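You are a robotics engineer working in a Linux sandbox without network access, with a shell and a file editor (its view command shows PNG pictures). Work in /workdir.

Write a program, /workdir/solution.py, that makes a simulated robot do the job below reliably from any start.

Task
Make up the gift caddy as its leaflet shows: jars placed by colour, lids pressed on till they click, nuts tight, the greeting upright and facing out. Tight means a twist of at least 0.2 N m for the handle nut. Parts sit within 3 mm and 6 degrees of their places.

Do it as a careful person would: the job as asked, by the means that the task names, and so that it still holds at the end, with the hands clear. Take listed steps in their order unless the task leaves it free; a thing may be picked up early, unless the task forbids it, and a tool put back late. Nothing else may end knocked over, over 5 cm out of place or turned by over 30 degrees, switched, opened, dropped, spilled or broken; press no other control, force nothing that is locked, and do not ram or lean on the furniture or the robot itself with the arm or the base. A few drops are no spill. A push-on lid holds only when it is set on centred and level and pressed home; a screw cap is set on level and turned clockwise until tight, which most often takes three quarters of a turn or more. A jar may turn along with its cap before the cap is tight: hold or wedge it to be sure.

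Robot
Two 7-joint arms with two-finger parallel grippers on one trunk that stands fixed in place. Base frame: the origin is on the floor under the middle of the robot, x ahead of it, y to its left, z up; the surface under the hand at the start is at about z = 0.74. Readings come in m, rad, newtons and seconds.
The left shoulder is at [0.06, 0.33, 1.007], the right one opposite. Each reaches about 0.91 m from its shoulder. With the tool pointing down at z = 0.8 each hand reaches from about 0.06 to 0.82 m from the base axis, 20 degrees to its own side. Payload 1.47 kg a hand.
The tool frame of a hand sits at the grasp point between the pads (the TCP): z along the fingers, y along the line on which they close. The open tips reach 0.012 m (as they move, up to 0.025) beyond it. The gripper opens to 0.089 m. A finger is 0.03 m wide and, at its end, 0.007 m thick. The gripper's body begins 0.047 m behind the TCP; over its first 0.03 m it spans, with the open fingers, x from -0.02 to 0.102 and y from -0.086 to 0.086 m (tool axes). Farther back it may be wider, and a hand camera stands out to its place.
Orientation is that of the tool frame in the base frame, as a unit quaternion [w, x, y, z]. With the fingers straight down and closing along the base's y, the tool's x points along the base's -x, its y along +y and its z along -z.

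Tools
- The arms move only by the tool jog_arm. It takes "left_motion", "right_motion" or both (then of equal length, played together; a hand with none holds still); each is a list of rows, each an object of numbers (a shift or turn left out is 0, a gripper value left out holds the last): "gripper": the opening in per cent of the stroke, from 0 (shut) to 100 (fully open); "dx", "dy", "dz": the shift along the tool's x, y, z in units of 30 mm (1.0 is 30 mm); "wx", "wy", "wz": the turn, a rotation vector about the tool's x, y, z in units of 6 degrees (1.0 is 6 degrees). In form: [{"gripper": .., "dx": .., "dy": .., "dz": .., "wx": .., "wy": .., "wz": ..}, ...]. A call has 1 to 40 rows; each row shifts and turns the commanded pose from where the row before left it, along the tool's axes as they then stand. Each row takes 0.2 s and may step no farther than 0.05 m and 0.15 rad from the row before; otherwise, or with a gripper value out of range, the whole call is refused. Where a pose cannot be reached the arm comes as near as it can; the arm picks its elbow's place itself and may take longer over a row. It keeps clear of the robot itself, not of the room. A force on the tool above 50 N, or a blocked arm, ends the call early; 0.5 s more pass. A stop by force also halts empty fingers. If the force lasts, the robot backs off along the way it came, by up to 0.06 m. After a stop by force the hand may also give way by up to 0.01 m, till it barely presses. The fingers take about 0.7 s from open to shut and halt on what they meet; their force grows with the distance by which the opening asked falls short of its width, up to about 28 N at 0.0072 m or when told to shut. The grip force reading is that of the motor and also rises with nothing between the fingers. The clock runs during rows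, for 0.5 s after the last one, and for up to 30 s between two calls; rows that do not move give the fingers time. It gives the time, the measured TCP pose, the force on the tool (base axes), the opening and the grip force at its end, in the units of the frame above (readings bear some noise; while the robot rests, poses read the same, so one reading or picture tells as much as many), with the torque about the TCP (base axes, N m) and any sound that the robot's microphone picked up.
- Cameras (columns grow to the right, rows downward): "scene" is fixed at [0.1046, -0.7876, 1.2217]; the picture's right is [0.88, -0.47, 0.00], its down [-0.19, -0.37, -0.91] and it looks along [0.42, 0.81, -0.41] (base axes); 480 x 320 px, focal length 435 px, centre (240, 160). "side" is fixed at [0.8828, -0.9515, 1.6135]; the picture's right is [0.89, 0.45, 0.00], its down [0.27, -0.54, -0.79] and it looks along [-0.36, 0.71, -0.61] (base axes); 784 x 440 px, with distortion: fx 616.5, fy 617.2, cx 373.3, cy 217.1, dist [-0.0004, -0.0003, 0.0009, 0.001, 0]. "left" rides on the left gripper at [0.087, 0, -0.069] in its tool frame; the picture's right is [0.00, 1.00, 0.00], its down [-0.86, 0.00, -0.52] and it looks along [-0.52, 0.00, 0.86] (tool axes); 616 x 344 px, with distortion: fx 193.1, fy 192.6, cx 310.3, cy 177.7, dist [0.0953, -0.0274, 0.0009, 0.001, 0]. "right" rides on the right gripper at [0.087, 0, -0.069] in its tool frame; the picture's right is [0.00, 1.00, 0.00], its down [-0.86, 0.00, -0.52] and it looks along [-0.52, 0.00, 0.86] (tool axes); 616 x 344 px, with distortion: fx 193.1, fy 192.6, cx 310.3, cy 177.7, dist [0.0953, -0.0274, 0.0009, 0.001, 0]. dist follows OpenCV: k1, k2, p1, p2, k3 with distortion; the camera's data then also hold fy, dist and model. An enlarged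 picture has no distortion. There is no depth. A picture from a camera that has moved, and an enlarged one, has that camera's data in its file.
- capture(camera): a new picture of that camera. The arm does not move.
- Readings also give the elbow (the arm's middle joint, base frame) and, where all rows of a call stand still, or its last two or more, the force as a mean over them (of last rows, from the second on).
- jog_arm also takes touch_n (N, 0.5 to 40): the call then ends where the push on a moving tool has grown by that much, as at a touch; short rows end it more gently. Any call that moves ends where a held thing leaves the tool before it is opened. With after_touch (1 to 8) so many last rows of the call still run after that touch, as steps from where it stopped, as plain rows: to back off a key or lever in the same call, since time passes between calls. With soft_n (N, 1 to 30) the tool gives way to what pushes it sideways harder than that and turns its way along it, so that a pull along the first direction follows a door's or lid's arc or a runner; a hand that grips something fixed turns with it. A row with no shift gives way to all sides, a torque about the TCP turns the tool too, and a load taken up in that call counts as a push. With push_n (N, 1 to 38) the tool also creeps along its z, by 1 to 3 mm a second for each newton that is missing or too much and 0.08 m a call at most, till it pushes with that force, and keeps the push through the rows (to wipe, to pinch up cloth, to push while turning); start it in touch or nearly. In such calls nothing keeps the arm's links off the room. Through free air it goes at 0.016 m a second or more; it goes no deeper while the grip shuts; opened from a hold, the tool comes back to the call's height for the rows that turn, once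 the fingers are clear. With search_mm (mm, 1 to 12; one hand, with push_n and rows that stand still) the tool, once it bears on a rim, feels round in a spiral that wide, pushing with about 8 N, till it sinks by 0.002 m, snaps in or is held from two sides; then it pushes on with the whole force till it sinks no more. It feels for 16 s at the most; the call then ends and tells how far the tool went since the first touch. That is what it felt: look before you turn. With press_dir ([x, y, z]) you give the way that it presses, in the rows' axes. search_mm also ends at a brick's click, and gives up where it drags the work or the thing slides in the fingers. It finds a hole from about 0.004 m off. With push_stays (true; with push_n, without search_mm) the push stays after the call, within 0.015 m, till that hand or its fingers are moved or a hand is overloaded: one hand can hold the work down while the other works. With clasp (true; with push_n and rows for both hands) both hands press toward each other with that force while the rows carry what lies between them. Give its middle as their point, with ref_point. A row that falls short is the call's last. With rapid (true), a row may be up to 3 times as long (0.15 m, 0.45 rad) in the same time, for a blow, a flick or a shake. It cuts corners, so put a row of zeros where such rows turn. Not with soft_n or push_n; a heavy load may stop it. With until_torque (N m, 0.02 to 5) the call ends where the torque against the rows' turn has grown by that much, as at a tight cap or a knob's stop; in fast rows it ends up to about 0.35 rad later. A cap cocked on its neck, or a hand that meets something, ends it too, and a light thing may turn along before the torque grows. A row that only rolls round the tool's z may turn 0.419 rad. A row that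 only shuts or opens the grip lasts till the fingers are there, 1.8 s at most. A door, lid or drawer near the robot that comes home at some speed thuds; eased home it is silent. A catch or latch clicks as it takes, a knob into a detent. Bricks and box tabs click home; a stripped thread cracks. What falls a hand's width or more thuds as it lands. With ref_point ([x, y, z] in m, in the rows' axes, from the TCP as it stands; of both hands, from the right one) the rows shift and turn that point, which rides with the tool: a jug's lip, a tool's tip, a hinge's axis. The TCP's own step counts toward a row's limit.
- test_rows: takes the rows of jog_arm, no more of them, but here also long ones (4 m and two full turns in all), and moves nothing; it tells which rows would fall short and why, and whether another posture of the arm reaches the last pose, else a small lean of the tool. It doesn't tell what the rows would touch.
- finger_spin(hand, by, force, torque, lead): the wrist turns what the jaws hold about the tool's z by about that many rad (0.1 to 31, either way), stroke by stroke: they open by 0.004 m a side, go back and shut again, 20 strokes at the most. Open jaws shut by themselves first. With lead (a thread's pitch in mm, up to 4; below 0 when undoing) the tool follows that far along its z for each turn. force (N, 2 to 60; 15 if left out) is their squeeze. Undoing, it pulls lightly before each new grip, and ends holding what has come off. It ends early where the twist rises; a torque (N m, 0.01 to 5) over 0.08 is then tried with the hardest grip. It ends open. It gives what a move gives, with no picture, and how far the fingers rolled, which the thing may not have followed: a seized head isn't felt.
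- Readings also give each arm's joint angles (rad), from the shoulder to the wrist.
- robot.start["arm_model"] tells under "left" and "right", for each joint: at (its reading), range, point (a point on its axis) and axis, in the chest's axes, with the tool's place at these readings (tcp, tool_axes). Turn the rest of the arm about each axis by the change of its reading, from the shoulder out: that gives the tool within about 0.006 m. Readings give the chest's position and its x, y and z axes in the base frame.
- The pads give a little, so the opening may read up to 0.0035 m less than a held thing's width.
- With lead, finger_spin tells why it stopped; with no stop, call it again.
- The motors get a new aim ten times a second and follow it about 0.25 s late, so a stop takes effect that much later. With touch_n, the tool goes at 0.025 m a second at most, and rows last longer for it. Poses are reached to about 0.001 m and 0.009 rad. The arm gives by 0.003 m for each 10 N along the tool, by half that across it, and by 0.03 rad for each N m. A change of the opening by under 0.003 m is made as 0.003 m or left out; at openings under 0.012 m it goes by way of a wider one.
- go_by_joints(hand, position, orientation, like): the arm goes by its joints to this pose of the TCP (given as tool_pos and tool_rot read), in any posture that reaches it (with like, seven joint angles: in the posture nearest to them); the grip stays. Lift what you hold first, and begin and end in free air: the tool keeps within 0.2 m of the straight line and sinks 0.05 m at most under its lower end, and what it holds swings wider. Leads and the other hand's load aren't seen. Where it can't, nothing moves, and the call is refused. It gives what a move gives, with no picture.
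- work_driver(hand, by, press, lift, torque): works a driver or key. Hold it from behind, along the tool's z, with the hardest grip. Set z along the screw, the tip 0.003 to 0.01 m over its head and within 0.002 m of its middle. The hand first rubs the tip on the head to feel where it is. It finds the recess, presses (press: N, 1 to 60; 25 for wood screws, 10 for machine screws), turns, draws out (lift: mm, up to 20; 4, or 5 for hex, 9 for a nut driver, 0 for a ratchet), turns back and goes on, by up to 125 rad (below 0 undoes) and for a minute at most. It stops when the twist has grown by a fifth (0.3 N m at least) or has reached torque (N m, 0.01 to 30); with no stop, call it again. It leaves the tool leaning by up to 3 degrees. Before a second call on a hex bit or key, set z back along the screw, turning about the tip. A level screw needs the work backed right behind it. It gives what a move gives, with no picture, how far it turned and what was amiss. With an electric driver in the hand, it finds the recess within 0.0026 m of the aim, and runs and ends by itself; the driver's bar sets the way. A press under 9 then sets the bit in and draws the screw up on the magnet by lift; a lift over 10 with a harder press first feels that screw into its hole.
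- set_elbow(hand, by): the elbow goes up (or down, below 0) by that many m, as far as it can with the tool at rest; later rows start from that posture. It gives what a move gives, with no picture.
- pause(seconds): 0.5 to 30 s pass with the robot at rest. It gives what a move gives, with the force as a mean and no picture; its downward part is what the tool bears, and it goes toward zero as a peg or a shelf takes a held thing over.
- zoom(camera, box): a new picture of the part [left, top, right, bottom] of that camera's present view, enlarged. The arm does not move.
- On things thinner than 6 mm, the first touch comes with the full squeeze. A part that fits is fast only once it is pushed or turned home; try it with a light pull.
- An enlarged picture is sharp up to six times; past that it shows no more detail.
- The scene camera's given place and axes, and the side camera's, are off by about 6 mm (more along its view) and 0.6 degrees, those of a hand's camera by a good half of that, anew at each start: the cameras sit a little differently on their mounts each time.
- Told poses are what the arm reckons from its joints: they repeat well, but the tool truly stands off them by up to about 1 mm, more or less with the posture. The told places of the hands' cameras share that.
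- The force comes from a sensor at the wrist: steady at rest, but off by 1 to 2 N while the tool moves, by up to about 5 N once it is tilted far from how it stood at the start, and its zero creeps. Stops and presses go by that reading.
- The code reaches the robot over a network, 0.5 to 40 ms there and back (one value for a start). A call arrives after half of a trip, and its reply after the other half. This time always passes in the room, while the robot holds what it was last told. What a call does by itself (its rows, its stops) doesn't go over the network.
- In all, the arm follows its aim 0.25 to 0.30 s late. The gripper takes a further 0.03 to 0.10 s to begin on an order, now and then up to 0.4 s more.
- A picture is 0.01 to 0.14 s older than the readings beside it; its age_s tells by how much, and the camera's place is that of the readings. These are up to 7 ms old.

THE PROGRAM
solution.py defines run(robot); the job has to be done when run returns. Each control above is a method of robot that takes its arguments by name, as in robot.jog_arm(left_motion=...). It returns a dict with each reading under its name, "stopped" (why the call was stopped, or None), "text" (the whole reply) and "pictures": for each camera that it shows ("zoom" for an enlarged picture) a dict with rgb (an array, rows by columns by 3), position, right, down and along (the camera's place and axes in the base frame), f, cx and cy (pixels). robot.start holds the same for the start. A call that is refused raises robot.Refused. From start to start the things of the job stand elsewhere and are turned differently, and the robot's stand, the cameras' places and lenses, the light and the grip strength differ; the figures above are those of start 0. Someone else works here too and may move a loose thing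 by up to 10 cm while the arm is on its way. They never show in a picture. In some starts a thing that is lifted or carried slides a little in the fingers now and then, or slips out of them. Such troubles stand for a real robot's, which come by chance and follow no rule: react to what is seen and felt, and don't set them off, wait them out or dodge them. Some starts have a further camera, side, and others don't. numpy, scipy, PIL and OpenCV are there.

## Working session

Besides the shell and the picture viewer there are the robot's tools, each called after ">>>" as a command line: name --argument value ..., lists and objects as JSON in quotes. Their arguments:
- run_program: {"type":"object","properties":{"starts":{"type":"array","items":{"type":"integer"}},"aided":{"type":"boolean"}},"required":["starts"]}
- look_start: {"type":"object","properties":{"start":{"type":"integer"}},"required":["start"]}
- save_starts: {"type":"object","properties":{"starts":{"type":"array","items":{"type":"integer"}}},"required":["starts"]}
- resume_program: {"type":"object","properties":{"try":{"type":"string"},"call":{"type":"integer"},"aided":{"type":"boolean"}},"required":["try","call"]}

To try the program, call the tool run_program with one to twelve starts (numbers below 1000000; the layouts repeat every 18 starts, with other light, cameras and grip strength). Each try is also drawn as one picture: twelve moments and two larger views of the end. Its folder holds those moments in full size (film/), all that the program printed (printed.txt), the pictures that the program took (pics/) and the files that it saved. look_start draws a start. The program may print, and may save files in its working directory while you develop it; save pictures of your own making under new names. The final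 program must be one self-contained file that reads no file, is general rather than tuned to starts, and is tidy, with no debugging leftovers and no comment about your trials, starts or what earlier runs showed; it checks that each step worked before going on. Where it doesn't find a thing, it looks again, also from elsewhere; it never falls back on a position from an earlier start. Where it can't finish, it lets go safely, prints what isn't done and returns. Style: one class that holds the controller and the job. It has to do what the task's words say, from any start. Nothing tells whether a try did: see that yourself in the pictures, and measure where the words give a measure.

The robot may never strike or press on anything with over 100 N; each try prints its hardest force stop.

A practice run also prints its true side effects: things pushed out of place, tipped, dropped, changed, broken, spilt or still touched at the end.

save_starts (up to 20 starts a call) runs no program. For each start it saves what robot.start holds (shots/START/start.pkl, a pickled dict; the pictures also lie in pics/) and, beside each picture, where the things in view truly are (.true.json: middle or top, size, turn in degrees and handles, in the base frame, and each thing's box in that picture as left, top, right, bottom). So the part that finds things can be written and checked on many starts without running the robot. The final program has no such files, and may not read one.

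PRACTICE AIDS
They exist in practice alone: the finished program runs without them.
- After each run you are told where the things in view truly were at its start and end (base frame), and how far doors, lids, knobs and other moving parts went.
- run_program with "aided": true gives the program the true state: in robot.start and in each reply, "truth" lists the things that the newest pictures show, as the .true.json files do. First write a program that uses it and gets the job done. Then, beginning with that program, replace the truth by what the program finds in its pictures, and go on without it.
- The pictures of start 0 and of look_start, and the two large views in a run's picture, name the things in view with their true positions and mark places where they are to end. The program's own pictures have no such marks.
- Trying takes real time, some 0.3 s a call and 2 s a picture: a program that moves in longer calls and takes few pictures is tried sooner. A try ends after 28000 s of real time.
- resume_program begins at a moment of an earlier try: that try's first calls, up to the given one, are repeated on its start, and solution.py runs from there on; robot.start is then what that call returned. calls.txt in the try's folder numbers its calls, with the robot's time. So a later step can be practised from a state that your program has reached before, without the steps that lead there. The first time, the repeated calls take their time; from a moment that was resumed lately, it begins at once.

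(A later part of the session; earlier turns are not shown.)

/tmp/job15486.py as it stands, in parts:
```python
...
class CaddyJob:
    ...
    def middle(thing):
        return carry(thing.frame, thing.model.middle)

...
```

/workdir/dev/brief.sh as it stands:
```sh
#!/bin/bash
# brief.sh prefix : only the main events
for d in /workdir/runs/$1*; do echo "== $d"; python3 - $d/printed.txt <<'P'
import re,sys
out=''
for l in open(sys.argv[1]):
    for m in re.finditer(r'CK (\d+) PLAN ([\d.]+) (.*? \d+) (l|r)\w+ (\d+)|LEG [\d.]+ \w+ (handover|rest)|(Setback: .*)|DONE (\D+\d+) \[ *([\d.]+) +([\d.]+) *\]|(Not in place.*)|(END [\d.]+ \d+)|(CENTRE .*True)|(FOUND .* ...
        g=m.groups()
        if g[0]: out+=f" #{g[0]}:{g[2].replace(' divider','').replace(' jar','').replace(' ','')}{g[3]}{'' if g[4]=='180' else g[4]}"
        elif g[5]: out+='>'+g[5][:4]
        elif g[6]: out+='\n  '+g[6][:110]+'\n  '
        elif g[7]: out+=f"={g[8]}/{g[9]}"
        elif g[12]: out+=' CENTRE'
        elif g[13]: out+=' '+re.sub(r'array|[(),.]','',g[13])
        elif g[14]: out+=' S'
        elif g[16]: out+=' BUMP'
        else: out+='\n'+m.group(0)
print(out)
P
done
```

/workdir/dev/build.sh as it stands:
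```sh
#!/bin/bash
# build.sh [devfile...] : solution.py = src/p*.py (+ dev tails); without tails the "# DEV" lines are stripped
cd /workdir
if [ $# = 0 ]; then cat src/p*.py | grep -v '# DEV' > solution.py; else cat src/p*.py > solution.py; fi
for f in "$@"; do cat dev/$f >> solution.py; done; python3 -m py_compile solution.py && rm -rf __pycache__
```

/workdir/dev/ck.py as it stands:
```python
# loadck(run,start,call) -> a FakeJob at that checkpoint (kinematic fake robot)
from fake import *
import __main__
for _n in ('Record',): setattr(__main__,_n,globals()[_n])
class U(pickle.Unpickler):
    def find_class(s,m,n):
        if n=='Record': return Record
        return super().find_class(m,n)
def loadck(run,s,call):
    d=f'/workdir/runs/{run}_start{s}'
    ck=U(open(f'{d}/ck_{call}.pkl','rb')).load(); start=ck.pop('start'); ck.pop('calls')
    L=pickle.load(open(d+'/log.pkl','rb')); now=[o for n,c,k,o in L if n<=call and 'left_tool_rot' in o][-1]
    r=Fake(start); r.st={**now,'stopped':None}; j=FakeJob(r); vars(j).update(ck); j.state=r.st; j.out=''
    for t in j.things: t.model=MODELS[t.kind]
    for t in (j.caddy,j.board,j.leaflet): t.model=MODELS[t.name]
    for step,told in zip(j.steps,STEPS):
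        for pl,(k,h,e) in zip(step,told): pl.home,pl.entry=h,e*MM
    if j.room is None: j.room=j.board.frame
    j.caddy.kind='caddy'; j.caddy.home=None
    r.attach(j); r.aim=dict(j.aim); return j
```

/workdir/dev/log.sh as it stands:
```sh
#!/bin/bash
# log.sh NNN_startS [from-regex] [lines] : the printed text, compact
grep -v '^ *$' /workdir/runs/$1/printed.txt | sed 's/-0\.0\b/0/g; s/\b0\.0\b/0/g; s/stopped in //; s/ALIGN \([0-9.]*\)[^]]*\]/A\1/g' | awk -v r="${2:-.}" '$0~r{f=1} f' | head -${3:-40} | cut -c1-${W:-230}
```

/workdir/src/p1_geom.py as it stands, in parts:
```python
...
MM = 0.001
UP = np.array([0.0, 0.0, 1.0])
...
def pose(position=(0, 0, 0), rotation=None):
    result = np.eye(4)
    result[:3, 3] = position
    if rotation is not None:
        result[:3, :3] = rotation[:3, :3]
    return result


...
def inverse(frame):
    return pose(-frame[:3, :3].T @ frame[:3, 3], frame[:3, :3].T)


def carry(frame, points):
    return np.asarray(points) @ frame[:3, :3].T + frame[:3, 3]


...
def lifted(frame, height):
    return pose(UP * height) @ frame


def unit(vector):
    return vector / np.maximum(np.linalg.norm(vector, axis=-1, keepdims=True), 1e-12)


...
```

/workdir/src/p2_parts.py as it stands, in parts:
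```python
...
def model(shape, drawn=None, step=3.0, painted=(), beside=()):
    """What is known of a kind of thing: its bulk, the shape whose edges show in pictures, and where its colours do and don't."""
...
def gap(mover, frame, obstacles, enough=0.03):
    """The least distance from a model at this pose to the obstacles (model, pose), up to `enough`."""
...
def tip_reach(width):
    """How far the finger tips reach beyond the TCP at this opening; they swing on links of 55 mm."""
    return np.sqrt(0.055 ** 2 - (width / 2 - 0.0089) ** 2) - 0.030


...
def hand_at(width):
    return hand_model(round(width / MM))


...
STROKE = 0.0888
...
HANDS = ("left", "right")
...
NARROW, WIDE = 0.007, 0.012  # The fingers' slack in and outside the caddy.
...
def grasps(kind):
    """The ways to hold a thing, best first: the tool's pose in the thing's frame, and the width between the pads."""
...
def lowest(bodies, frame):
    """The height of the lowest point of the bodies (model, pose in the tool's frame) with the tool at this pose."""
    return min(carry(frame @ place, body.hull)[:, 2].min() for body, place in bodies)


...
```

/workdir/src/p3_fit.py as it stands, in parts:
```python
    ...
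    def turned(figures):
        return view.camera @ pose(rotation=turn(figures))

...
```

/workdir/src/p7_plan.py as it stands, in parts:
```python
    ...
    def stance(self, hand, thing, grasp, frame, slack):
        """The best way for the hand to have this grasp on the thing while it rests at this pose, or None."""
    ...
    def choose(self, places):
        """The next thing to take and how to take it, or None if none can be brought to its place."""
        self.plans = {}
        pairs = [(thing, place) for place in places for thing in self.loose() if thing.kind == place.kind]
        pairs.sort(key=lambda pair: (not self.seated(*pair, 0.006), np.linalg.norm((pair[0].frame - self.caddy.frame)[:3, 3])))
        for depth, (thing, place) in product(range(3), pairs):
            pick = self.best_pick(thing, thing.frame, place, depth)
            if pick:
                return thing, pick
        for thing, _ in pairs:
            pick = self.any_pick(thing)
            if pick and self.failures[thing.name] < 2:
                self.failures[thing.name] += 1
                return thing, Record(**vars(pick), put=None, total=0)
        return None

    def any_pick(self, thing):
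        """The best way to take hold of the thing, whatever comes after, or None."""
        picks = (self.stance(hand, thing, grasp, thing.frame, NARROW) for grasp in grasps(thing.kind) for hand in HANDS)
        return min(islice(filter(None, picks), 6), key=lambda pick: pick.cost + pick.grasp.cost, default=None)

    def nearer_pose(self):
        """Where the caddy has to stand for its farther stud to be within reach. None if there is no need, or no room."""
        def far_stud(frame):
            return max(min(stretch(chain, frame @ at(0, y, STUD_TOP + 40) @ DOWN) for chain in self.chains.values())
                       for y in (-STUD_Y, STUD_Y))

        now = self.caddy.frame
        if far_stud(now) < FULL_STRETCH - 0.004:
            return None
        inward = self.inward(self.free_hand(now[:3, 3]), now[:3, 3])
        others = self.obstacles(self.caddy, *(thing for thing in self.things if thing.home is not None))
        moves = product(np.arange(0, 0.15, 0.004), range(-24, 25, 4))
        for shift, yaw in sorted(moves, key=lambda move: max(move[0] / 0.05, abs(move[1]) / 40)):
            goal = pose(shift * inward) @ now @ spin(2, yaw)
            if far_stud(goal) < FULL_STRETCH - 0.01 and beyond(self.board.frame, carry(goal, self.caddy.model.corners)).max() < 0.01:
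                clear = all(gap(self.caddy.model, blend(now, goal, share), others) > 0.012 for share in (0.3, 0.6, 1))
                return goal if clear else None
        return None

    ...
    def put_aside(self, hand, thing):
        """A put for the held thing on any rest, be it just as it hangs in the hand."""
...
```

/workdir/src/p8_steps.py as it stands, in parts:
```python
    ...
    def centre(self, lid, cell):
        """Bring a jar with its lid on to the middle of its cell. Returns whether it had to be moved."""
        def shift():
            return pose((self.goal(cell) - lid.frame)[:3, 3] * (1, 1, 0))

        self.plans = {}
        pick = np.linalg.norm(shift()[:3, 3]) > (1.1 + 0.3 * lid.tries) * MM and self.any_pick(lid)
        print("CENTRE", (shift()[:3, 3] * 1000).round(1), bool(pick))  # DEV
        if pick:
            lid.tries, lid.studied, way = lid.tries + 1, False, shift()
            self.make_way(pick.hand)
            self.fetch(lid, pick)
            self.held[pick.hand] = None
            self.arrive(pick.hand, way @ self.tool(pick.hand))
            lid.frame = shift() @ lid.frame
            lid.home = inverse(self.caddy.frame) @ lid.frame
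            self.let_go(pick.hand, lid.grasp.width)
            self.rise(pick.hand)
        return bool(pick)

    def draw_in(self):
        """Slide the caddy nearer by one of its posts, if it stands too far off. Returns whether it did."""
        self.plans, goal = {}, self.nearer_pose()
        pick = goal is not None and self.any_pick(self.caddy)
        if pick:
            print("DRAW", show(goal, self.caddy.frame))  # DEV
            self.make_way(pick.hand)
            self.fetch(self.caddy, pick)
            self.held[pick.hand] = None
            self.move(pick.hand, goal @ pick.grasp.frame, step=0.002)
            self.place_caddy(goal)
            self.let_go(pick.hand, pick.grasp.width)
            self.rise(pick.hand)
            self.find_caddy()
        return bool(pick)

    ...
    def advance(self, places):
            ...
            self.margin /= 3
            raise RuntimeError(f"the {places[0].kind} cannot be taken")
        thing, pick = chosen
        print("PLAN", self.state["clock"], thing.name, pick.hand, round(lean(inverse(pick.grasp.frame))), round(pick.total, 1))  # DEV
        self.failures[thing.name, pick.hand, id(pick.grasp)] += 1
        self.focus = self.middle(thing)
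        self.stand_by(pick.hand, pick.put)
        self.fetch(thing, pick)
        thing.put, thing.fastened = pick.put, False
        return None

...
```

View /workdir/dev/a.png

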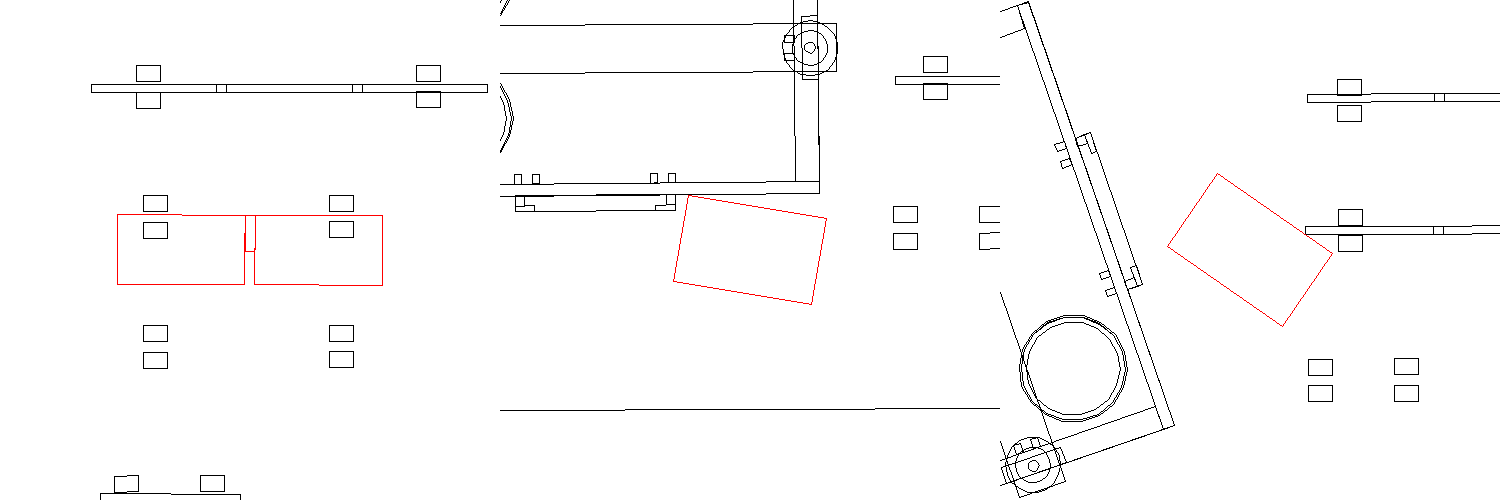

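```bash
cd /workdir; python3 - <<'E'
p='src/p7_plan.py'; s=open(p).read()
old=s[s.index("        for thing, _ in pairs:\n            pick = self.any_pick(thing)"):s.index("    def nearer_pose")]
new='''        for thing, _ in pairs:
            pick = self.any_pick(thing, grasps(thing.kind)) or self.any_pick(thing, self.rough_grasps(thing))
            if pick and self.failures[thing.name] < 3:
                self.failures[thing.name] += 1
                return thing, Record(**vars(pick), put=None, total=0)
        return None

    def any_pick(self, thing, ways):
        """The best of these ways to take hold of the thing, whatever comes after, or None."""
        picks = (self.stance(hand, thing, grasp, thing.frame, NARROW) for grasp in ways for hand in HANDS)
        return min(islice(filter(None, picks), 6), key=lambda pick: pick.cost + pick.grasp.cost, default=None)

    @remembered
    def rough_grasps(self, thing):
        """Ways to pinch a thing from straight above, however it lies: across each of its axes that is about level."""
        points, found = carry(thing.frame, thing.model.hull), []
        level = [unit(axis * (1, 1, 0)) for axis in thing.frame[:3, :3].T if abs(axis[2]) < 0.6]
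        for share, axis, side in product((0, 0.35, -0.35, 0.7, -0.7), level, (1, -1)):
            across, along = side * axis, np.cross(UP, axis)
            width = np.ptp(points @ across)
            if width < STROKE - WIDE:
                spot = self.middle(thing) + along * share * np.ptp(points @ along) / 2
                tool = pose(np.r_[spot[:2], points[:, 2].min() + MM + tip_reach(width)],
                            np.array([np.cross(UP, across), across, -UP]).T)
                if gap(hand_at(width + NARROW), tool, [(thing.model, thing.frame)]) > 0.002:
                    found.append(Record(frame=inverse(thing.frame) @ tool, width=width, cost=abs(share)))
        return found

'''
s=s.replace(old,new); open(p,'w').write(s)
p='src/p8_steps.py'; s=open(p).read()
for old,new in (("self.any_pick(lid)","self.any_pick(lid, grasps(\"lid\"))"),("self.any_pick(self.caddy)","self.any_pick(self.caddy, grasps(\"caddy\"))"),
  ("        thing.put, thing.fastened = pick.put, False\n","        thing.fastened = False\n        thing.put = pick.put or self.put_aside(pick.hand, thing)\n")):
    assert old in s; s=s.replace(old,new)
open(p,'w').write(s)
E
dev/build.sh tail.py; cd dev; cat > t2.py <<'E'
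from ck import *
import builtins,time
P=builtins.print
for a,name in ((('037',112,142),'short divider 1'),(('036',41,939),'plaque 18'),(('036',35,1137),'plaque 18')):
    j=loadck(*a); t=next(t for t in j.things if t.name==name); j.margin=.002; j.plans={}
    t.frame=lifted(t.frame,max(.752-lowest([(t.model,pose())],t.frame),0))
    t0=time.time(); ways=j.rough_grasps(t); p=j.any_pick(t,ways)
    P(a,len(ways),[round(np.linalg.det(w.frame),3) for w in ways[:2]],p and (p.hand,round(p.cost,2),round(p.grasp.width*1000,1),p.grasp.cost,((t.frame@p.turned@p.grasp.frame)[:3,2:]).T.round(3)), time.time()-t0, bool(j.any_pick(t,grasps(t.kind))))
E
python3 t2.py; cat fake.py | head -80
```

```text
('037', 112, 142) 10 [np.float64(1.0), np.float64(1.0)] ('right', np.float64(0.2), np.float64(34.9), 0, array([[ 0.   , -0.   , -1.   ],
       [ 0.539, -0.22 ,  0.777]])) 0.09792184829711914 False
('036', 41, 939) 20 [np.float64(1.0), np.float64(1.0)] ('right', np.float64(1.59), np.float64(70.1), 0.7, array([[-0.   , -0.   , -1.   ],
       [ 0.34 , -0.078,  0.771]])) 0.22827720642089844 False
('036', 35, 1137) 20 [np.float64(1.0), np.float64(1.0)] ('right', np.float64(0.19), np.float64(70.0), 0, array([[-0.   ,  0.   , -1.   ],
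       [ 0.63 , -0.025,  0.771]])) 0.21115946769714355 False
from plan import *
import traceback, builtins
class Refused(Exception): pass
def ik_near(chain,goal,q):
    q=q.copy()
    for _ in range(30):
        tool,points,axes=forward(chain,q)
        miss=np.r_[goal[:3,3]-tool[:3,3],0.3*cv2.Rodrigues(goal[:3,:3]@tool[:3,:3].T)[0].ravel()]
        if np.linalg.norm(miss)<2e-4: return q
        S=np.vstack([np.cross(axes,tool[:3,3]-points).T,0.3*axes.T]); S[:,2]=0
        q=q+S.T@np.linalg.solve(S@S.T+1e-4*np.eye(6),miss)
    return None
class Fake:
    Refused=Refused
    def __init__(s,start):
        s.start=start; s.st={k:v for k,v in start.items() if k!='pictures'}; s.st['stopped']=None; s.width={}; s.notes=[]; s.n=0
    def attach(s,j): s.j=j; s.aim={h:j.tool(h) for h in HANDS}
    def put(s,h):
        a=s.aim[h]; x,y,z,w=Rotation.from_matrix(a[:3,:3]).as_quat()
        s.st[h+'_tool_pos']=a[:3,3].tolist(); s.st[h+'_tool_rot']=[w,x,y,z]
    def note(s,t):
        fr=[f.name for f in traceback.extract_stack() if 'job' in f.filename][2:]
        t=t+' @'+'>'.join(fr[:5])
        if not s.notes or s.notes[-1].split('@')[1]!=t.split('@')[1]: s.notes.append(t); j=s.j; j.out+=f' <{t}>'
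    def jog_arm(s,**k):
        s.st=dict(s.st); s.n+=1; j=s.j
        for h in HANDS:
            for row in k.get(h+'_motion',[]):
                v=np.array([row.get(a,0) for a in('dx','dy','dz','wx','wy','wz')])*([.03]*3+[np.radians(6)]*3)
                if np.linalg.norm(v[:3])>.05 or np.linalg.norm(v[3:])>.15: raise Refused(f'row too long {v}')
                s.aim[h]=s.aim[h]@nudge(v); s.st['clock']+=max(.2,np.linalg.norm(v[:3])/.025 if 'touch_n' in k else 0)
                if 'gripper' in row: s.st[h+'_opening']=max(row['gripper']/100*STROKE,s.width.get(h,0) if row['gripper']==0 else 0); s.st['clock']+=.6
                if not v.any(): continue
                q=ik_near(j.chains[h],s.aim[h],np.array(s.st[h+'_joint angles']))
                if q is None or (q<j.chains[h].limits[:,0]).any() or (q>j.chains[h].limits[:,1]).any(): s.note(f'{h} IK {q if q is None else q.round(2)}')
                if q is not None: s.st[h+'_joint angles']=q.tolist()
                if j.board.frame is not None and s.check:
                    ob=j.obstacles()+j.bodies(OTHER[h],s.aim[OTHER[h]])[:1]
                    g=[gap(b,f,ob,0.002) for b,f in j.bodies(h,s.aim[h])]
                    if min(g)<(-.001 if "touch_n" in k else .0005) and not s.quiet: s.note(f'{h} gap {np.round(np.array(g)*1e3,1)} {s.culprit(h,ob)}')
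            s.put(h)
        s.st['clock']+=.5
        return s.st
    def culprit(s,h,ob):
        m,f=min(ob,key=lambda o:min(gap(b,fr,[o]) for b,fr in s.j.bodies(h,s.aim[h])))
        return [k for k,v in MODELS.items() if v is m] or ('hand' if len(m.shape)>12 else 'rack'),(s.aim[h][:3,3]*1e3).round(),round(180-lean(s.aim[h]))
    def go_by_joints(s,hand,position,orientation,like):
        s.st=dict(s.st); s.st[hand+'_joint angles']=like; s.st['clock']+=1; s.n+=1; return s.st
    check=True; quiet=False
class FakeJob(CaddyJob):
    def survey(s,a): pass
    def picture(s,hand,points=None,border=0): return Record(tool=s.tool(hand),hand=hand)
    def confirm(s,*a,**k): return True
    def track(s,*a,**k): return True
    def watch(s,*a,**k): return None
    def picture_of(s,hand,thing,border=0): return Record(tool=s.tool(hand),hand=hand)
    def measure_load(s,*a,**k): return False
    def study(s,thing):
        m=s.middle(thing); v=s.look_round(s.free_hand(m), m, thing.model.half.max(), 0.24, (0.05, 0.35, 0.65, 0.95)); s.out+=f' S{len(v)}'
        if thing.kind=='plaque': s.out+=f'+{len(s.look_at_face(thing, -1) or s.look_at_face(thing, 1))}'
        thing.studied=True
    def grip(s,hand,thing,grasp):
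        s.robot.width[hand]=grasp.width; CaddyJob.grip(s,hand,thing,grasp); s.robot.width[hand]=0
        s.out+=f" {hand[0]}{round(180-lean(s.aim[hand])) or ''}"
    def lower(s,hand,goal,entry):
        s.robot.quiet=True; s.jog(hand,s.through(hand,[goal]),touch_n=4); s.robot.quiet=False; return True
    def press(s,hand,lid): pass
    def tighten(s,hand,nut): pass
    def inspect(s,places):
        for p in places: p.thing.studied=True
    def hand_over(s,*a): s.out+='>H'; return CaddyJob.hand_over(s,*a)
    def deliver(s,hand,thing,put):
        if put.place not in s.open_places(): s.out+='>rest'
        return CaddyJob.deliver(s,hand,thing,put)
    def find_caddy(s): s.out+=' DRAW'+str(err(s.caddy.frame,s.first)); s.first=s.caddy.frame
    def recover(s): raise
def fakejob(s):
    b=job(s); r=Fake(b.robot.start); j=FakeJob(r); r.attach(j); j.out=''; j.room=b.room
    j.board.frame,j.caddy.frame,j.leaflet.frame,j.racks=b.board.frame,b.caddy.frame,b.leaflet.frame,b.racks
    for t,u in zip(j.things,b.things): t.frame=u.frame; t.studied=t.kind!='plaque'
```

```bash
cd /workdir; cat dev/stop.py; cat dev/legs.txt; cat src/p4_find.py | sed -n 1,250p
```

```text
def lids(self, tag):
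    import builtins, io, contextlib
    middle = carry(self.caddy.frame, (0, 0, 0.05))
    with contextlib.redirect_stdout(io.StringIO()):
        views = self.look_round("left", middle, 0.11, 0.27, (0.2, 0.5, 0.8), 10)
        self.track(self.caddy, views)
        ok = [self.confirm(p.thing, views) for p in self.steps[3]]
    print('LIDS', tag, (self.caddy.frame[:2, 3] * 1e3).round(1), round(heading(self.caddy.frame), 1),
          ' | '.join('%4.1f,%4.1f' % tuple((p.thing.home - c.home)[:2, 3] * 1e3) if o else '-' for p, c, o in zip(self.steps[3], self.steps[2], ok)))
_adv = CaddyJob.advance
LEGS = [int(open('/workdir/dev/legs.txt').read())]
def advance(self, places):
    if LEGS[0] == 0:
        if all(p.thing for p in self.steps[3]) and not any(self.held.values()): lids(self, 'end')
        raise ValueError('enough')
    LEGS[0] -= 1
    return _adv(self, places)
CaddyJob.advance = advance
5
# ---------------------------------------------------------------- finding things by their colours

def white_balance(rgb):
    """Gains for red, green and blue that make the grey parts of the picture neutral."""
    pixels = np.asarray(rgb)[::2, ::2].reshape(-1, 3).astype(np.float32)
    pixels = pixels[(pixels.min(1) > 60) & (pixels.max(1) < 245)]
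    gains = np.ones(3, np.float32)
    for tolerance in (0.25, 0.15, 0.1, 0.07):
        balanced = pixels * gains
        grey = pixels[balanced.min(1) > (1 - tolerance) * balanced.max(1)]
        if len(grey) > 100:
            gains = 1 / np.median(grey / grey.mean(1, keepdims=True), 0)
    return gains


def tint(view, colour, blur=1):
    """A mask of the pixels that have the colour, blurred by so many pixels."""
    if (colour, blur) not in view.maps:
        balanced = cv2.GaussianBlur(view.rgb.astype(np.float32), (0, 0), 0.8) * view.gains / 255
        hue, saturation, value = cv2.split(cv2.cvtColor(balanced, cv2.COLOR_RGB2HSV))
        mask = np.any([((hue - first) % 360 < last - first) & (saturation >= least) & (saturation <= most)
                       for first, last, least, most in COLOURS[colour]], 0) & (value > 0.06)
        view.maps[colour, blur] = cv2.GaussianBlur(mask.astype(np.float32), (0, 0), blur)
    return view.maps[colour, blur]


def blinded(view, others):
    """The view without the pixels that the other things take up."""
    free = view.free.copy()
    for other, frame in others:
        for solid in other.shape:
            corners = carry(inverse(view.camera) @ frame, rim(solid, 2 * MM))
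            if corners[:, 2].min() > 0.02:
                cv2.fillConvexPoly(free, cv2.convexHull(np.round(project(view, corners)).astype(np.int32)), 0)
    return Record(**{**vars(view), "free": free})


def coloured_share(patches, frames, views, blur):
    """For each pose, the share of the patches' points that the views show in the patches' colours."""
    hits, seen = np.zeros((2, len(frames)))
    for view, (colour, rows) in product(views, patches):
        change = (inverse(view.camera) @ frames).astype(np.float32)
        points, normals = (rows[:, i:i + 3] @ change[:, :3, :3].transpose(0, 2, 1) for i in (0, 3))
        points += change[:, None, :3, 3]
        pixels = project(view, points)
        weight = np.clip(-(normals * unit(points)).sum(2) - 0.15, 0, 1) * shown(view, pixels, 1) * (points[..., 2] > 0.02)
        width = np.clip(round(blur * view.f / np.linalg.norm(change[:, :3, 3], axis=1).mean()), 1, 12)
        hits += (weight * sample(tint(view, colour, int(width)), pixels)).sum(1)
        seen += weight.sum(1)
    return hits / (seen + 0.02 * sum(len(rows) for _, rows in patches) + 1e-6)


def agreement(model, frames, views, blur=MM):
    """For each pose, how much more the views show the model's colours on it than beside it (up to 1)."""
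    frames = np.asarray(frames)
    return coloured_share(model.painted, frames, views, blur) - 0.7 * coloured_share(model.beside, frames, views, blur)


def presence(model, views, places):
    """For each place, how much of the model's colours the views show round it (up to 1)."""
    hits, seen = np.zeros((2, len(places)))
    for view in views:
        local = carry(inverse(view.camera), places)
        pixels = project(view, local)
        width = int(view.f * min(model.half[0], 0.026) / np.linalg.norm(local.mean(0))) * 2 + 1
        weight = shown(view, pixels, 1) & (local[:, 2] > 0.02)
        mask = sum(tint(view, colour) for colour, _ in model.painted) * view.free
        hits += weight * sample(cv2.blur(np.minimum(mask, 1), (width, width)), pixels)
        seen += weight
    return hits / (seen + 0.2)


def climb(model, frame, views, step, angle):
    """Slide and turn the pose on its support till its colour agrees best. Returns it with its agreement."""
    for _ in range(5):
        middle = carry(frame, model.middle)
        tries = [pose(middle + (x, y, 0)) @ spin(2, turned) @ pose(-middle) @ frame
                 for x, y, turned in product((0, -step, step), (0, -step, step), (0, -angle, angle) if angle else (0,))]
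        scores = agreement(model, tries, views, step / 3)
        frame, step, angle = tries[scores.argmax()], step * 0.6, angle * 0.6
    return frame, scores.max()


def beyond(board, points):
    """How far each point lies outside the board, along the board's x and y."""
    return np.abs(carry(inverse(board), points)[..., :2]) - MODELS["board"].half[:2]


def support(board, points, overhang=0.0):
    """The height of what lies under each point: the board or the table."""
    return np.where(beyond(board, points).max(-1) < overhang, BOARD_TOP, TABLE_TOP) if board is not None else BOARD_TOP


def attitudes(kind):
    """The ways in which a thing of this kind rests on a level surface."""
    if kind in JARS:
        return [pose()] + [pose((0, 0, 0.026)) @ spin(2, yaw) @ spin(1, 90) for yaw in range(0, 180, 20)]
    yaws = {"board": range(-15, 16, 5), "caddy": range(0, 180, 10), "bar": range(0, 180, 5)}
    return [spin(2, yaw) for yaw in yaws.get(kind, (0,))]


def candidates(kind, views, middle, reach, board, count=1):
    """Up to `count` poses near the middle where the views show such a thing, each with its agreement."""
    model = MODELS[kind]
    step = float(np.clip(0.2 * model.half[0], 0.004, 0.014))
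    places = np.mgrid[-reach:reach:step, -reach:reach:step, :1].reshape(3, -1).T + np.r_[middle[:2], BOARD_TOP + model.middle[2]]
    places = places[presence(model, views, places) > 0.22]
    frames = np.zeros((0, 4, 4))
    for attitude in attitudes(kind):
        turned = np.tile(attitude, (len(places), 1, 1))
        turned[:, :2, 3] = places[:, :2] - carry(attitude, model.middle)[:2]
        turned[:, 2, 3] += support(board, places, 0.008)
        frames = np.vstack([frames, turned])
    scores = [score for first in range(0, len(frames), 2000)
              for score in agreement(model, frames[first:first + 2000], views, step / 2)]
    frames, found = frames[np.argsort(scores)[::-1]], []
    while len(frames) and len(found) < count:
        frame, score = climb(model, frames[0], views, step, 90 / len(attitudes(kind)) if len(attitudes(kind)) > 1 else 0)
        found.append((frame, score))
        middles = frames[:, :3, :3] @ model.middle + frames[:, :3, 3]
        frames = frames[np.linalg.norm(middles - carry(frame, model.middle), axis=1) > 1.6 * model.half[:2].max()]
    return found


def tipped(model, frame, board):
    """The pose of a flat thing that has tipped over the board's edge onto the table, or None where it cannot."""
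    outside = beyond(board, carry(frame, model.middle))
    axis = int(outside.argmax())
    outward = board[:3, axis] * np.sign(carry(inverse(board), frame[:3, 3])[axis])
    edge = board[:3, 3] + outward * MODELS["board"].half[axis]
    overhang = ((carry(frame, model.hull) - edge) @ outward).max()
    if outside.max() < -0.005 or overhang > 2 * model.half[0] + 0.02:
        return None
    angle = np.arcsin(min((BOARD_TOP - TABLE_TOP) / max(overhang, MM), 0.6))
    hinge = pose(edge, turn(np.cross(UP, outward) * angle)) @ pose(-edge)
    result = hinge @ lifted(frame, BOARD_TOP - frame[2, 3])
    return pose((carry(frame, model.middle) - carry(result, model.middle)) * (1, 1, 0)) @ result


def legibility(kind, frame, views, others):
    """How well the views bear out the print that the thing has at this pose: above 0 if more for than against.

    Print shows as changes of tone along its lines.
    """
    total = 0.0
    for view, (sign, rows) in product(views, zip((1, -1), PRINT[kind])):
        points, normals = carry(frame, rows[:, :3]), rows[:, 3:] @ frame[:3, :3].T
        seen = ((unit(view.camera[:3, 3] - points) * normals).sum(1) > 0.4) & unhidden(view, points, others)
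        along = 0.5 * MM * np.cross(frame[:3, 2], normals[seen])
        before, after = (sample(view.tone, project(view, carry(inverse(view.camera), points[seen] + step))) for step in (-along, along))
        total += sign * (np.clip(np.linalg.norm(after - before, axis=1) - 2 * view.grain, 0, 0.1) - 0.004).sum()
    return total


def right_way(kind, frame, views, others, trust=0.1):
    """The pose turned so that the thing's print reads as the views show it; as it is, unless they outweigh the trust in that."""
    twins = [frame @ turned for turned in likenesses(kind)]
    scores = [legibility(kind, twin, views, others) + trust * (twin is twins[0]) for twin in twins]
    print("READ", np.round(scores, 1), end=" ")  # DEV
    return twins[np.argmax(scores)]


def settle(kind, frame, views, others, board):
    """The exact pose of a thing that rests near the given pose, and the share of its edges that show there."""
    model = MODELS[kind]
    outside = beyond(board, carry(frame, model.middle)).max()
    level = (4, 4, 0.3), (0.01, 0.01, 6)
    if kind in JARS:
        frame, found = fit_pose(model, frame, views, others, *level)
        return right_way(kind, frame, views, others) if lean(frame) > 45 else frame, found
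    frame = pose(frame[:3, 3] * (1, 1, 0), spin(2, heading(frame)))
    fits = [fit_pose(model, lifted(frame, height), views, others, *level)
            for height, possible in ((BOARD_TOP, outside < 0.006), (TABLE_TOP, outside > 0.006)) if possible]
    leaning = tipped(model, lifted(frame, BOARD_TOP), board)
    if leaning is not None:
        fits.append(fit_pose(model, leaning, views, others, (4, 4, 1.5), (4, 4, 4)))
    return max(fits, key=lambda fit: np.nan_to_num(fit[1]))


def find_parts(views, wanted, middle, reach, others, board):
    """The loose parts near the middle, as (kind, pose), up to the wanted number of each kind."""
    found = []
    for group in ((*JARS, "lid"), ("bar", "nut")):
        taken = others + [(MODELS[kind], frame) for kind, frame in found]
        rest = [blinded(view, taken) for view in views]
        offers = []
        for kind in (kind for kind in group if wanted.get(kind)):
            for frame, score in candidates(kind, rest, middle, reach, board, wanted[kind] + 1):
                if score > 0.22:
                    frame, share = settle(kind, frame, views, taken, board)
                    offers.append((score + np.nan_to_num(share), kind, frame))
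        for quality, kind, frame in sorted(offers, key=lambda offer: -offer[0]):
            taken = others + [(MODELS[kind], frame) for kind, frame in found]
            if quality > 0.8 and sum(kind == other for other, _ in found) < wanted[kind] \
                    and gap(MODELS[kind], frame, taken) > -0.005:
                found.append((kind, frame))
    return found


def find_moved(model, frame, contents, views):
    """The pose of a thing that has been pushed aside with its contents (model, pose in its frame), and the share found."""
    def others(place):
        return [(other, place @ home) for other, home in contents]

    shifts = np.mgrid[-0.13:0.131:0.005, -0.13:0.131:0.005, :1].reshape(3, -1).T
    turned = [frame @ spin(2, yaw) for yaw in range(-45, 46, 3)]
    scores = np.zeros((len(turned), len(shifts)))
    for view, (i, place) in product(views, enumerate(turned)):
        points, tangents = (values[::6] for values in visible_edges(model, place, view, others(place)))
        points = carry(inverse(view.camera), carry(place, points) + shifts[:, None]).astype(np.float32)
        if len(tangents):
            scores[i] += (edge_support(view, points, tangents @ (inverse(view.camera) @ place)[:3, :3].T, 2.5 * MM)
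                          * shown(view, project(view, points))).sum(1)
    fits = []
    for _ in range(8):
        i, k = np.unravel_index(scores.argmax(), scores.shape)
        scores[max(i - 2, 0):i + 3, np.linalg.norm(shifts - shifts[k], axis=1) < 0.012] = -np.inf
        place = pose(shifts[k]) @ turned[i]
        fits.append(fit_pose(model, place, views, others(place), (5, 5, 0.01), (0.01, 0.01, 3), (5, 4, 3, 2, 1, 0.5)))
    print("MOVED", np.round([f for _, f in fits], 2))  # DEV
    return max(fits, key=lambda fit: np.nan_to_num(fit[1]))


def find_leaflet(views, board):
    """The pose of the leaflet that leans behind the board, or None."""
    frames = [board @ pose((x, y, TABLE_TOP - BOARD_TOP)) @ spin(2, yaw) @ spin(1, 29)
              for x in np.arange(0.17, 0.3, 0.012) for y in np.arange(-0.12, 0.22, 0.012) for yaw in range(-20, 21, 5)]
    model = MODELS["leaflet"]
    frame, score = climb(model, frames[agreement(model, frames, views, 0.006).argmax()], views, 0.008, 2)
    return frame if score > 0.5 else None


def find_plates(views, wanted, racks, others):
    """The plates that stand in the racks, as (kind, pose), up to the wanted number of each kind."""
    offers = []
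    for rack, kind in product(racks, PLATES):
        if wanted.get(kind) and rack.model.half[1] < MODELS[kind].half[1] and (kind == "plaque") == (rack is racks[-1]):
            frame, found = fit_pose(MODELS[kind], rack.frame, views, others, (1, 4, 0.01), (0.01, 0.01, 1),
                                    (3, 2, 1, 0.5), rack.frame)
            offers.append((np.nan_to_num(found), kind, frame))
    found = []
    for share, kind, frame in sorted(offers, key=lambda offer: -offer[0]):
        if share > 0.5 and sum(kind == other for other, _ in found) < wanted[kind] \
                and gap(MODELS[kind], frame, [(MODELS[other], place) for other, place in found]) > 0:
            found.append((kind, frame))
    return found


# ---------------------------------------------------------------- finding a thing however it lies
```

```bash
cd /workdir; sed -i "s/raise ValueError('enough')/raise KeyError('enough')/" dev/stop.py; echo 8 > dev/legs.txt; cp runs/037_start112/ck_142.pkl dev/ck.pkl; dev/build.sh tail.py stop.py
```

```text
(no output)
```

>>> resume_program --try "037_start112" --call 142

```text
start 112: the program ran to its end; ended at 564 s after 133 calls; force stops 0; side effects: none; picture: runs/038_start112/film.png
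truly, at the start (base frame, m): gift caddy middle [0.52, 0.02, 0.825], turned -90.0 degrees; long divider middle [0.62, -0.24, 0.77], turned -90.0 degrees; short divider middle [0.555, -0.22, 0.77], turned -90.0 degrees; short divider middle [0.49, -0.22, 0.77], turned -90.0 degrees; plain roll jar middle [0.538, 0.269, 0.782], turned -90.0 degrees; plain roll jar middle [0.623, 0.355, 0.782], turned -90.0 degrees; seaweed roll jar middle [0.623, 0.183, 0.782], turned -90.0 degrees; seaweed roll jar middle [0.553, 0.345, 0.782], turned -173.0 degrees; chilli roll jar middle [0.538, 0.183, 0.782], turned -90.0 degrees; chilli roll jar middle [0.623, 0.269, 0.782], turned -90.0 degrees; carrying bar middle [0.313, -0.034, 0.752], turned -90.0 degrees; greeting plaque middle [0.415, -0.18, 0.774], turned -90.0 degrees; handle nut middle [0.368, -0.255, 0.759], turned 111.0 degrees; handle nut middle [0.345, -0.32, 0.759], turned 125.0 degrees; jar lid middle [0.368, 0.269, 0.759], turned -90.0 degrees; jar lid middle [0.453, 0.355, 0.759], turned -90.0 degrees
truly, at the end (base frame, m): gift caddy middle [0.521, 0.02, 0.825], turned -90.0 degrees; long divider middle [0.525, 0.02, 0.778], turned -90.0 degrees; short divider middle [0.525, -0.014, 0.778], turned -180.0 degrees; short divider middle [0.525, 0.054, 0.778], turned -180.0 degrees; plain roll jar middle [0.538, 0.269, 0.782], turned -90.0 degrees; plain roll jar middle [0.623, 0.355, 0.782], turned -90.0 degrees; seaweed roll jar middle [0.623, 0.183, 0.782], turned -90.0 degrees; seaweed roll jar middle [0.553, 0.345, 0.782], turned -173.0 degrees; chilli roll jar middle [0.538, 0.183, 0.782], turned -90.0 degrees; chilli roll jar middle [0.623, 0.269, 0.782], turned -90.0 degrees; carrying bar middle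 [0.313, -0.034, 0.752], turned -90.0 degrees; greeting plaque middle [0.415, -0.18, 0.774], turned -90.0 degrees; handle nut middle [0.368, -0.255, 0.759], turned 111.0 degrees; handle nut middle [0.345, -0.32, 0.759], turned 125.0 degrees; jar lid middle [0.368, 0.269, 0.759], turned -90.0 degrees; jar lid middle [0.453, 0.355, 0.759], turned -90.0 degrees
```

```bash
cd /workdir; W=220 dev/log.sh 038_start112 | cut -c1-220 | head -60; ls runs | tail -3
```

```text
CK 142 PLAN 298.7 short divider 1 right 68 0
[1] CONFIRM short divider 1 0.88 [0 -0.4 0 0 0 0]
[2] CONFIRM short divider 1 0.86 [-0.1 0.6 0 0 0 0]
GRIP right short divider 1 4.0 [0.1 -0.5 0 0.1 -0.1 0]
Setback: the fingers missed the short divider
 @work>advance>advance>fetch>grip
[3] [4] MOVED [0.84 0.63 0.57 0.56 0.62 0.57 0.59 0.55]
BOARD 0.86 0.84 [-0.1 -1.3 0 0 0 -0.2]
[5] [6] [7] [8] [9] [10] CONFIRM short divider 1 0.43 [0.3 0 0 0 0 0.1]
CONFIRM long divider 2 0.94 [0.1 0 0 0 0 0]
CONFIRM plaque 18 0.96 [-0.2 0.8 0 0 0 0.5]
  LOC short divider 0.95 1 0 2149 [ 539.  -219.4  770. ] 180 True
  LOC short divider 0.91 1 0 2196 [ 539.  -219.4  770. ] 0 True
  LOC short divider 0.73 1 0 2106 [ 539.1 -202.3  770. ] 180 True
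  LOC short divider 0.71 1 0 2165 [ 539.1 -203.7  770. ] 0 True
  LOC short divider 0.95 1 0 2149 [ 539.  -219.4  770. ] 180 True
  LOC short divider 0.91 1 0 2196 [ 539.  -219.4  770. ] 0 True
  LOC short divider 0.69 1 1.4 2001 [ 543.4 -231.1  769.9] 166 False
  LOC short divider 0.7 1 1.5 1981 [ 543.4 -231.2  769.8] 14 False
  LOC short divider 0.7 1 0 2152 [ 539.  -239.3  770. ] 180 True
  LOC short divider 0.67 1 0 2214 [ 539.  -241.4  770. ] 0 True
  LOC short divider 0.46 1 1.1 2141 [ 539.5 -220.2  759. ] 109 False
  LOC short divider 0.45 1 0.9 2162 [ 539.5 -220.3  759.2] 71 False
  LOC short divider 0.94 1 0 2149 [ 539.  -219.4  770. ] 180 True
  LOC short divider 0.91 1 0 2196 [ 539.  -219.4  770. ] 0 True
  LOC short divider 0.57 1 1.4 2102 [ 543.4 -256.2  770. ] 166 False
  LOC short divider 0.78 1 1.4 1962 [ 543.4 -219.3  769.8] 14 False
  LOC short divider 0.94 1 0 2149 [ 539.  -219.4  770. ] 180 True
  LOC short divider 0.91 1 0 2196 [ 539.  -219.4  770. ] 0 True
FOUND short divider 1 (array([ 539., -219.,  770.]), 180)
CK 177 [11] [12] [13] [14]   LOC short divider 0.95 1 0 1458 [ 539.2 -219.4  770. ] 180 True
  LOC short divider 0.88 1 0 1497 [ 539.2 -219.4  770. ] 0 True
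STUDY short divider 1 [0.2 0 0 0 0 0]
CK 186 PLAN 404.4 short divider 1 right 0 4.0
[15] CONFIRM short divider 1 1.0 [0.1 0 0 0 0 -0.1]
[16] CONFIRM short divider 1 1.0 [0 0.3 0 0 0 0.1]
GRIP right short divider 1 4.0 [-0.4 0 0.9 -0.1 -0.1 0.3]
CK 195 LEG 431.0 right handover
[17] [18] HELD 0.91 [0 0.2 0.2 -0.3 0.6 0.1] GRIP left short divider 1 4.0 [0.2 0.7 -1.8 0.2 0 -0.2]
CK 211 LEG 469.7 left place
037_start124
037_start125
038_start112
```

```bash
cd /workdir; dev/brief.sh 038; dev/build.sh tail.py; cd dev; timeout 500 python3 fake.py 1 2 17 2>&1 | cut -c1-600
```

```text
== /workdir/runs/038_start112
 #142:short1r68
  Setback: the fingers missed the short divider
   FOUND short divider 1 [ 539 -219  770] 180 S #186:short1r0>hand BUMP BUMP=0.5/0.2 #243:long2r167
Traceback
Error('enough')
Error: 'enough'
END 563.9 258
1  | der r36 r25 r25>H l7 | jar l l10 l l10 l l10 | lid l l l l l l22 | bar l | nut r>rest S4 l r>rest S4 l | que S4+1 r12 S4+1 clock 844 cpu 29
2  | der r r r13 | jar l l l l l l45>rest S4 l10 | lid l l l l l l | bar r | nut r r>rest S4 l | que S4+1 r S4+1 clock 802 cpu 39
17  | der r r25 r25>rest r13 | jar l l l l10 l l10 | lid l l l l l l | bar l28 | nut l <left gap [-1.4] (['caddy'], array([539., 108., 887.]), 0) @move>jog>call> DRAW[-26.2   9.8   0.   -0.    0.   20. ] r r26>rest S4 l | que S4+1 l S4+1 clock 749 cpu 20
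```

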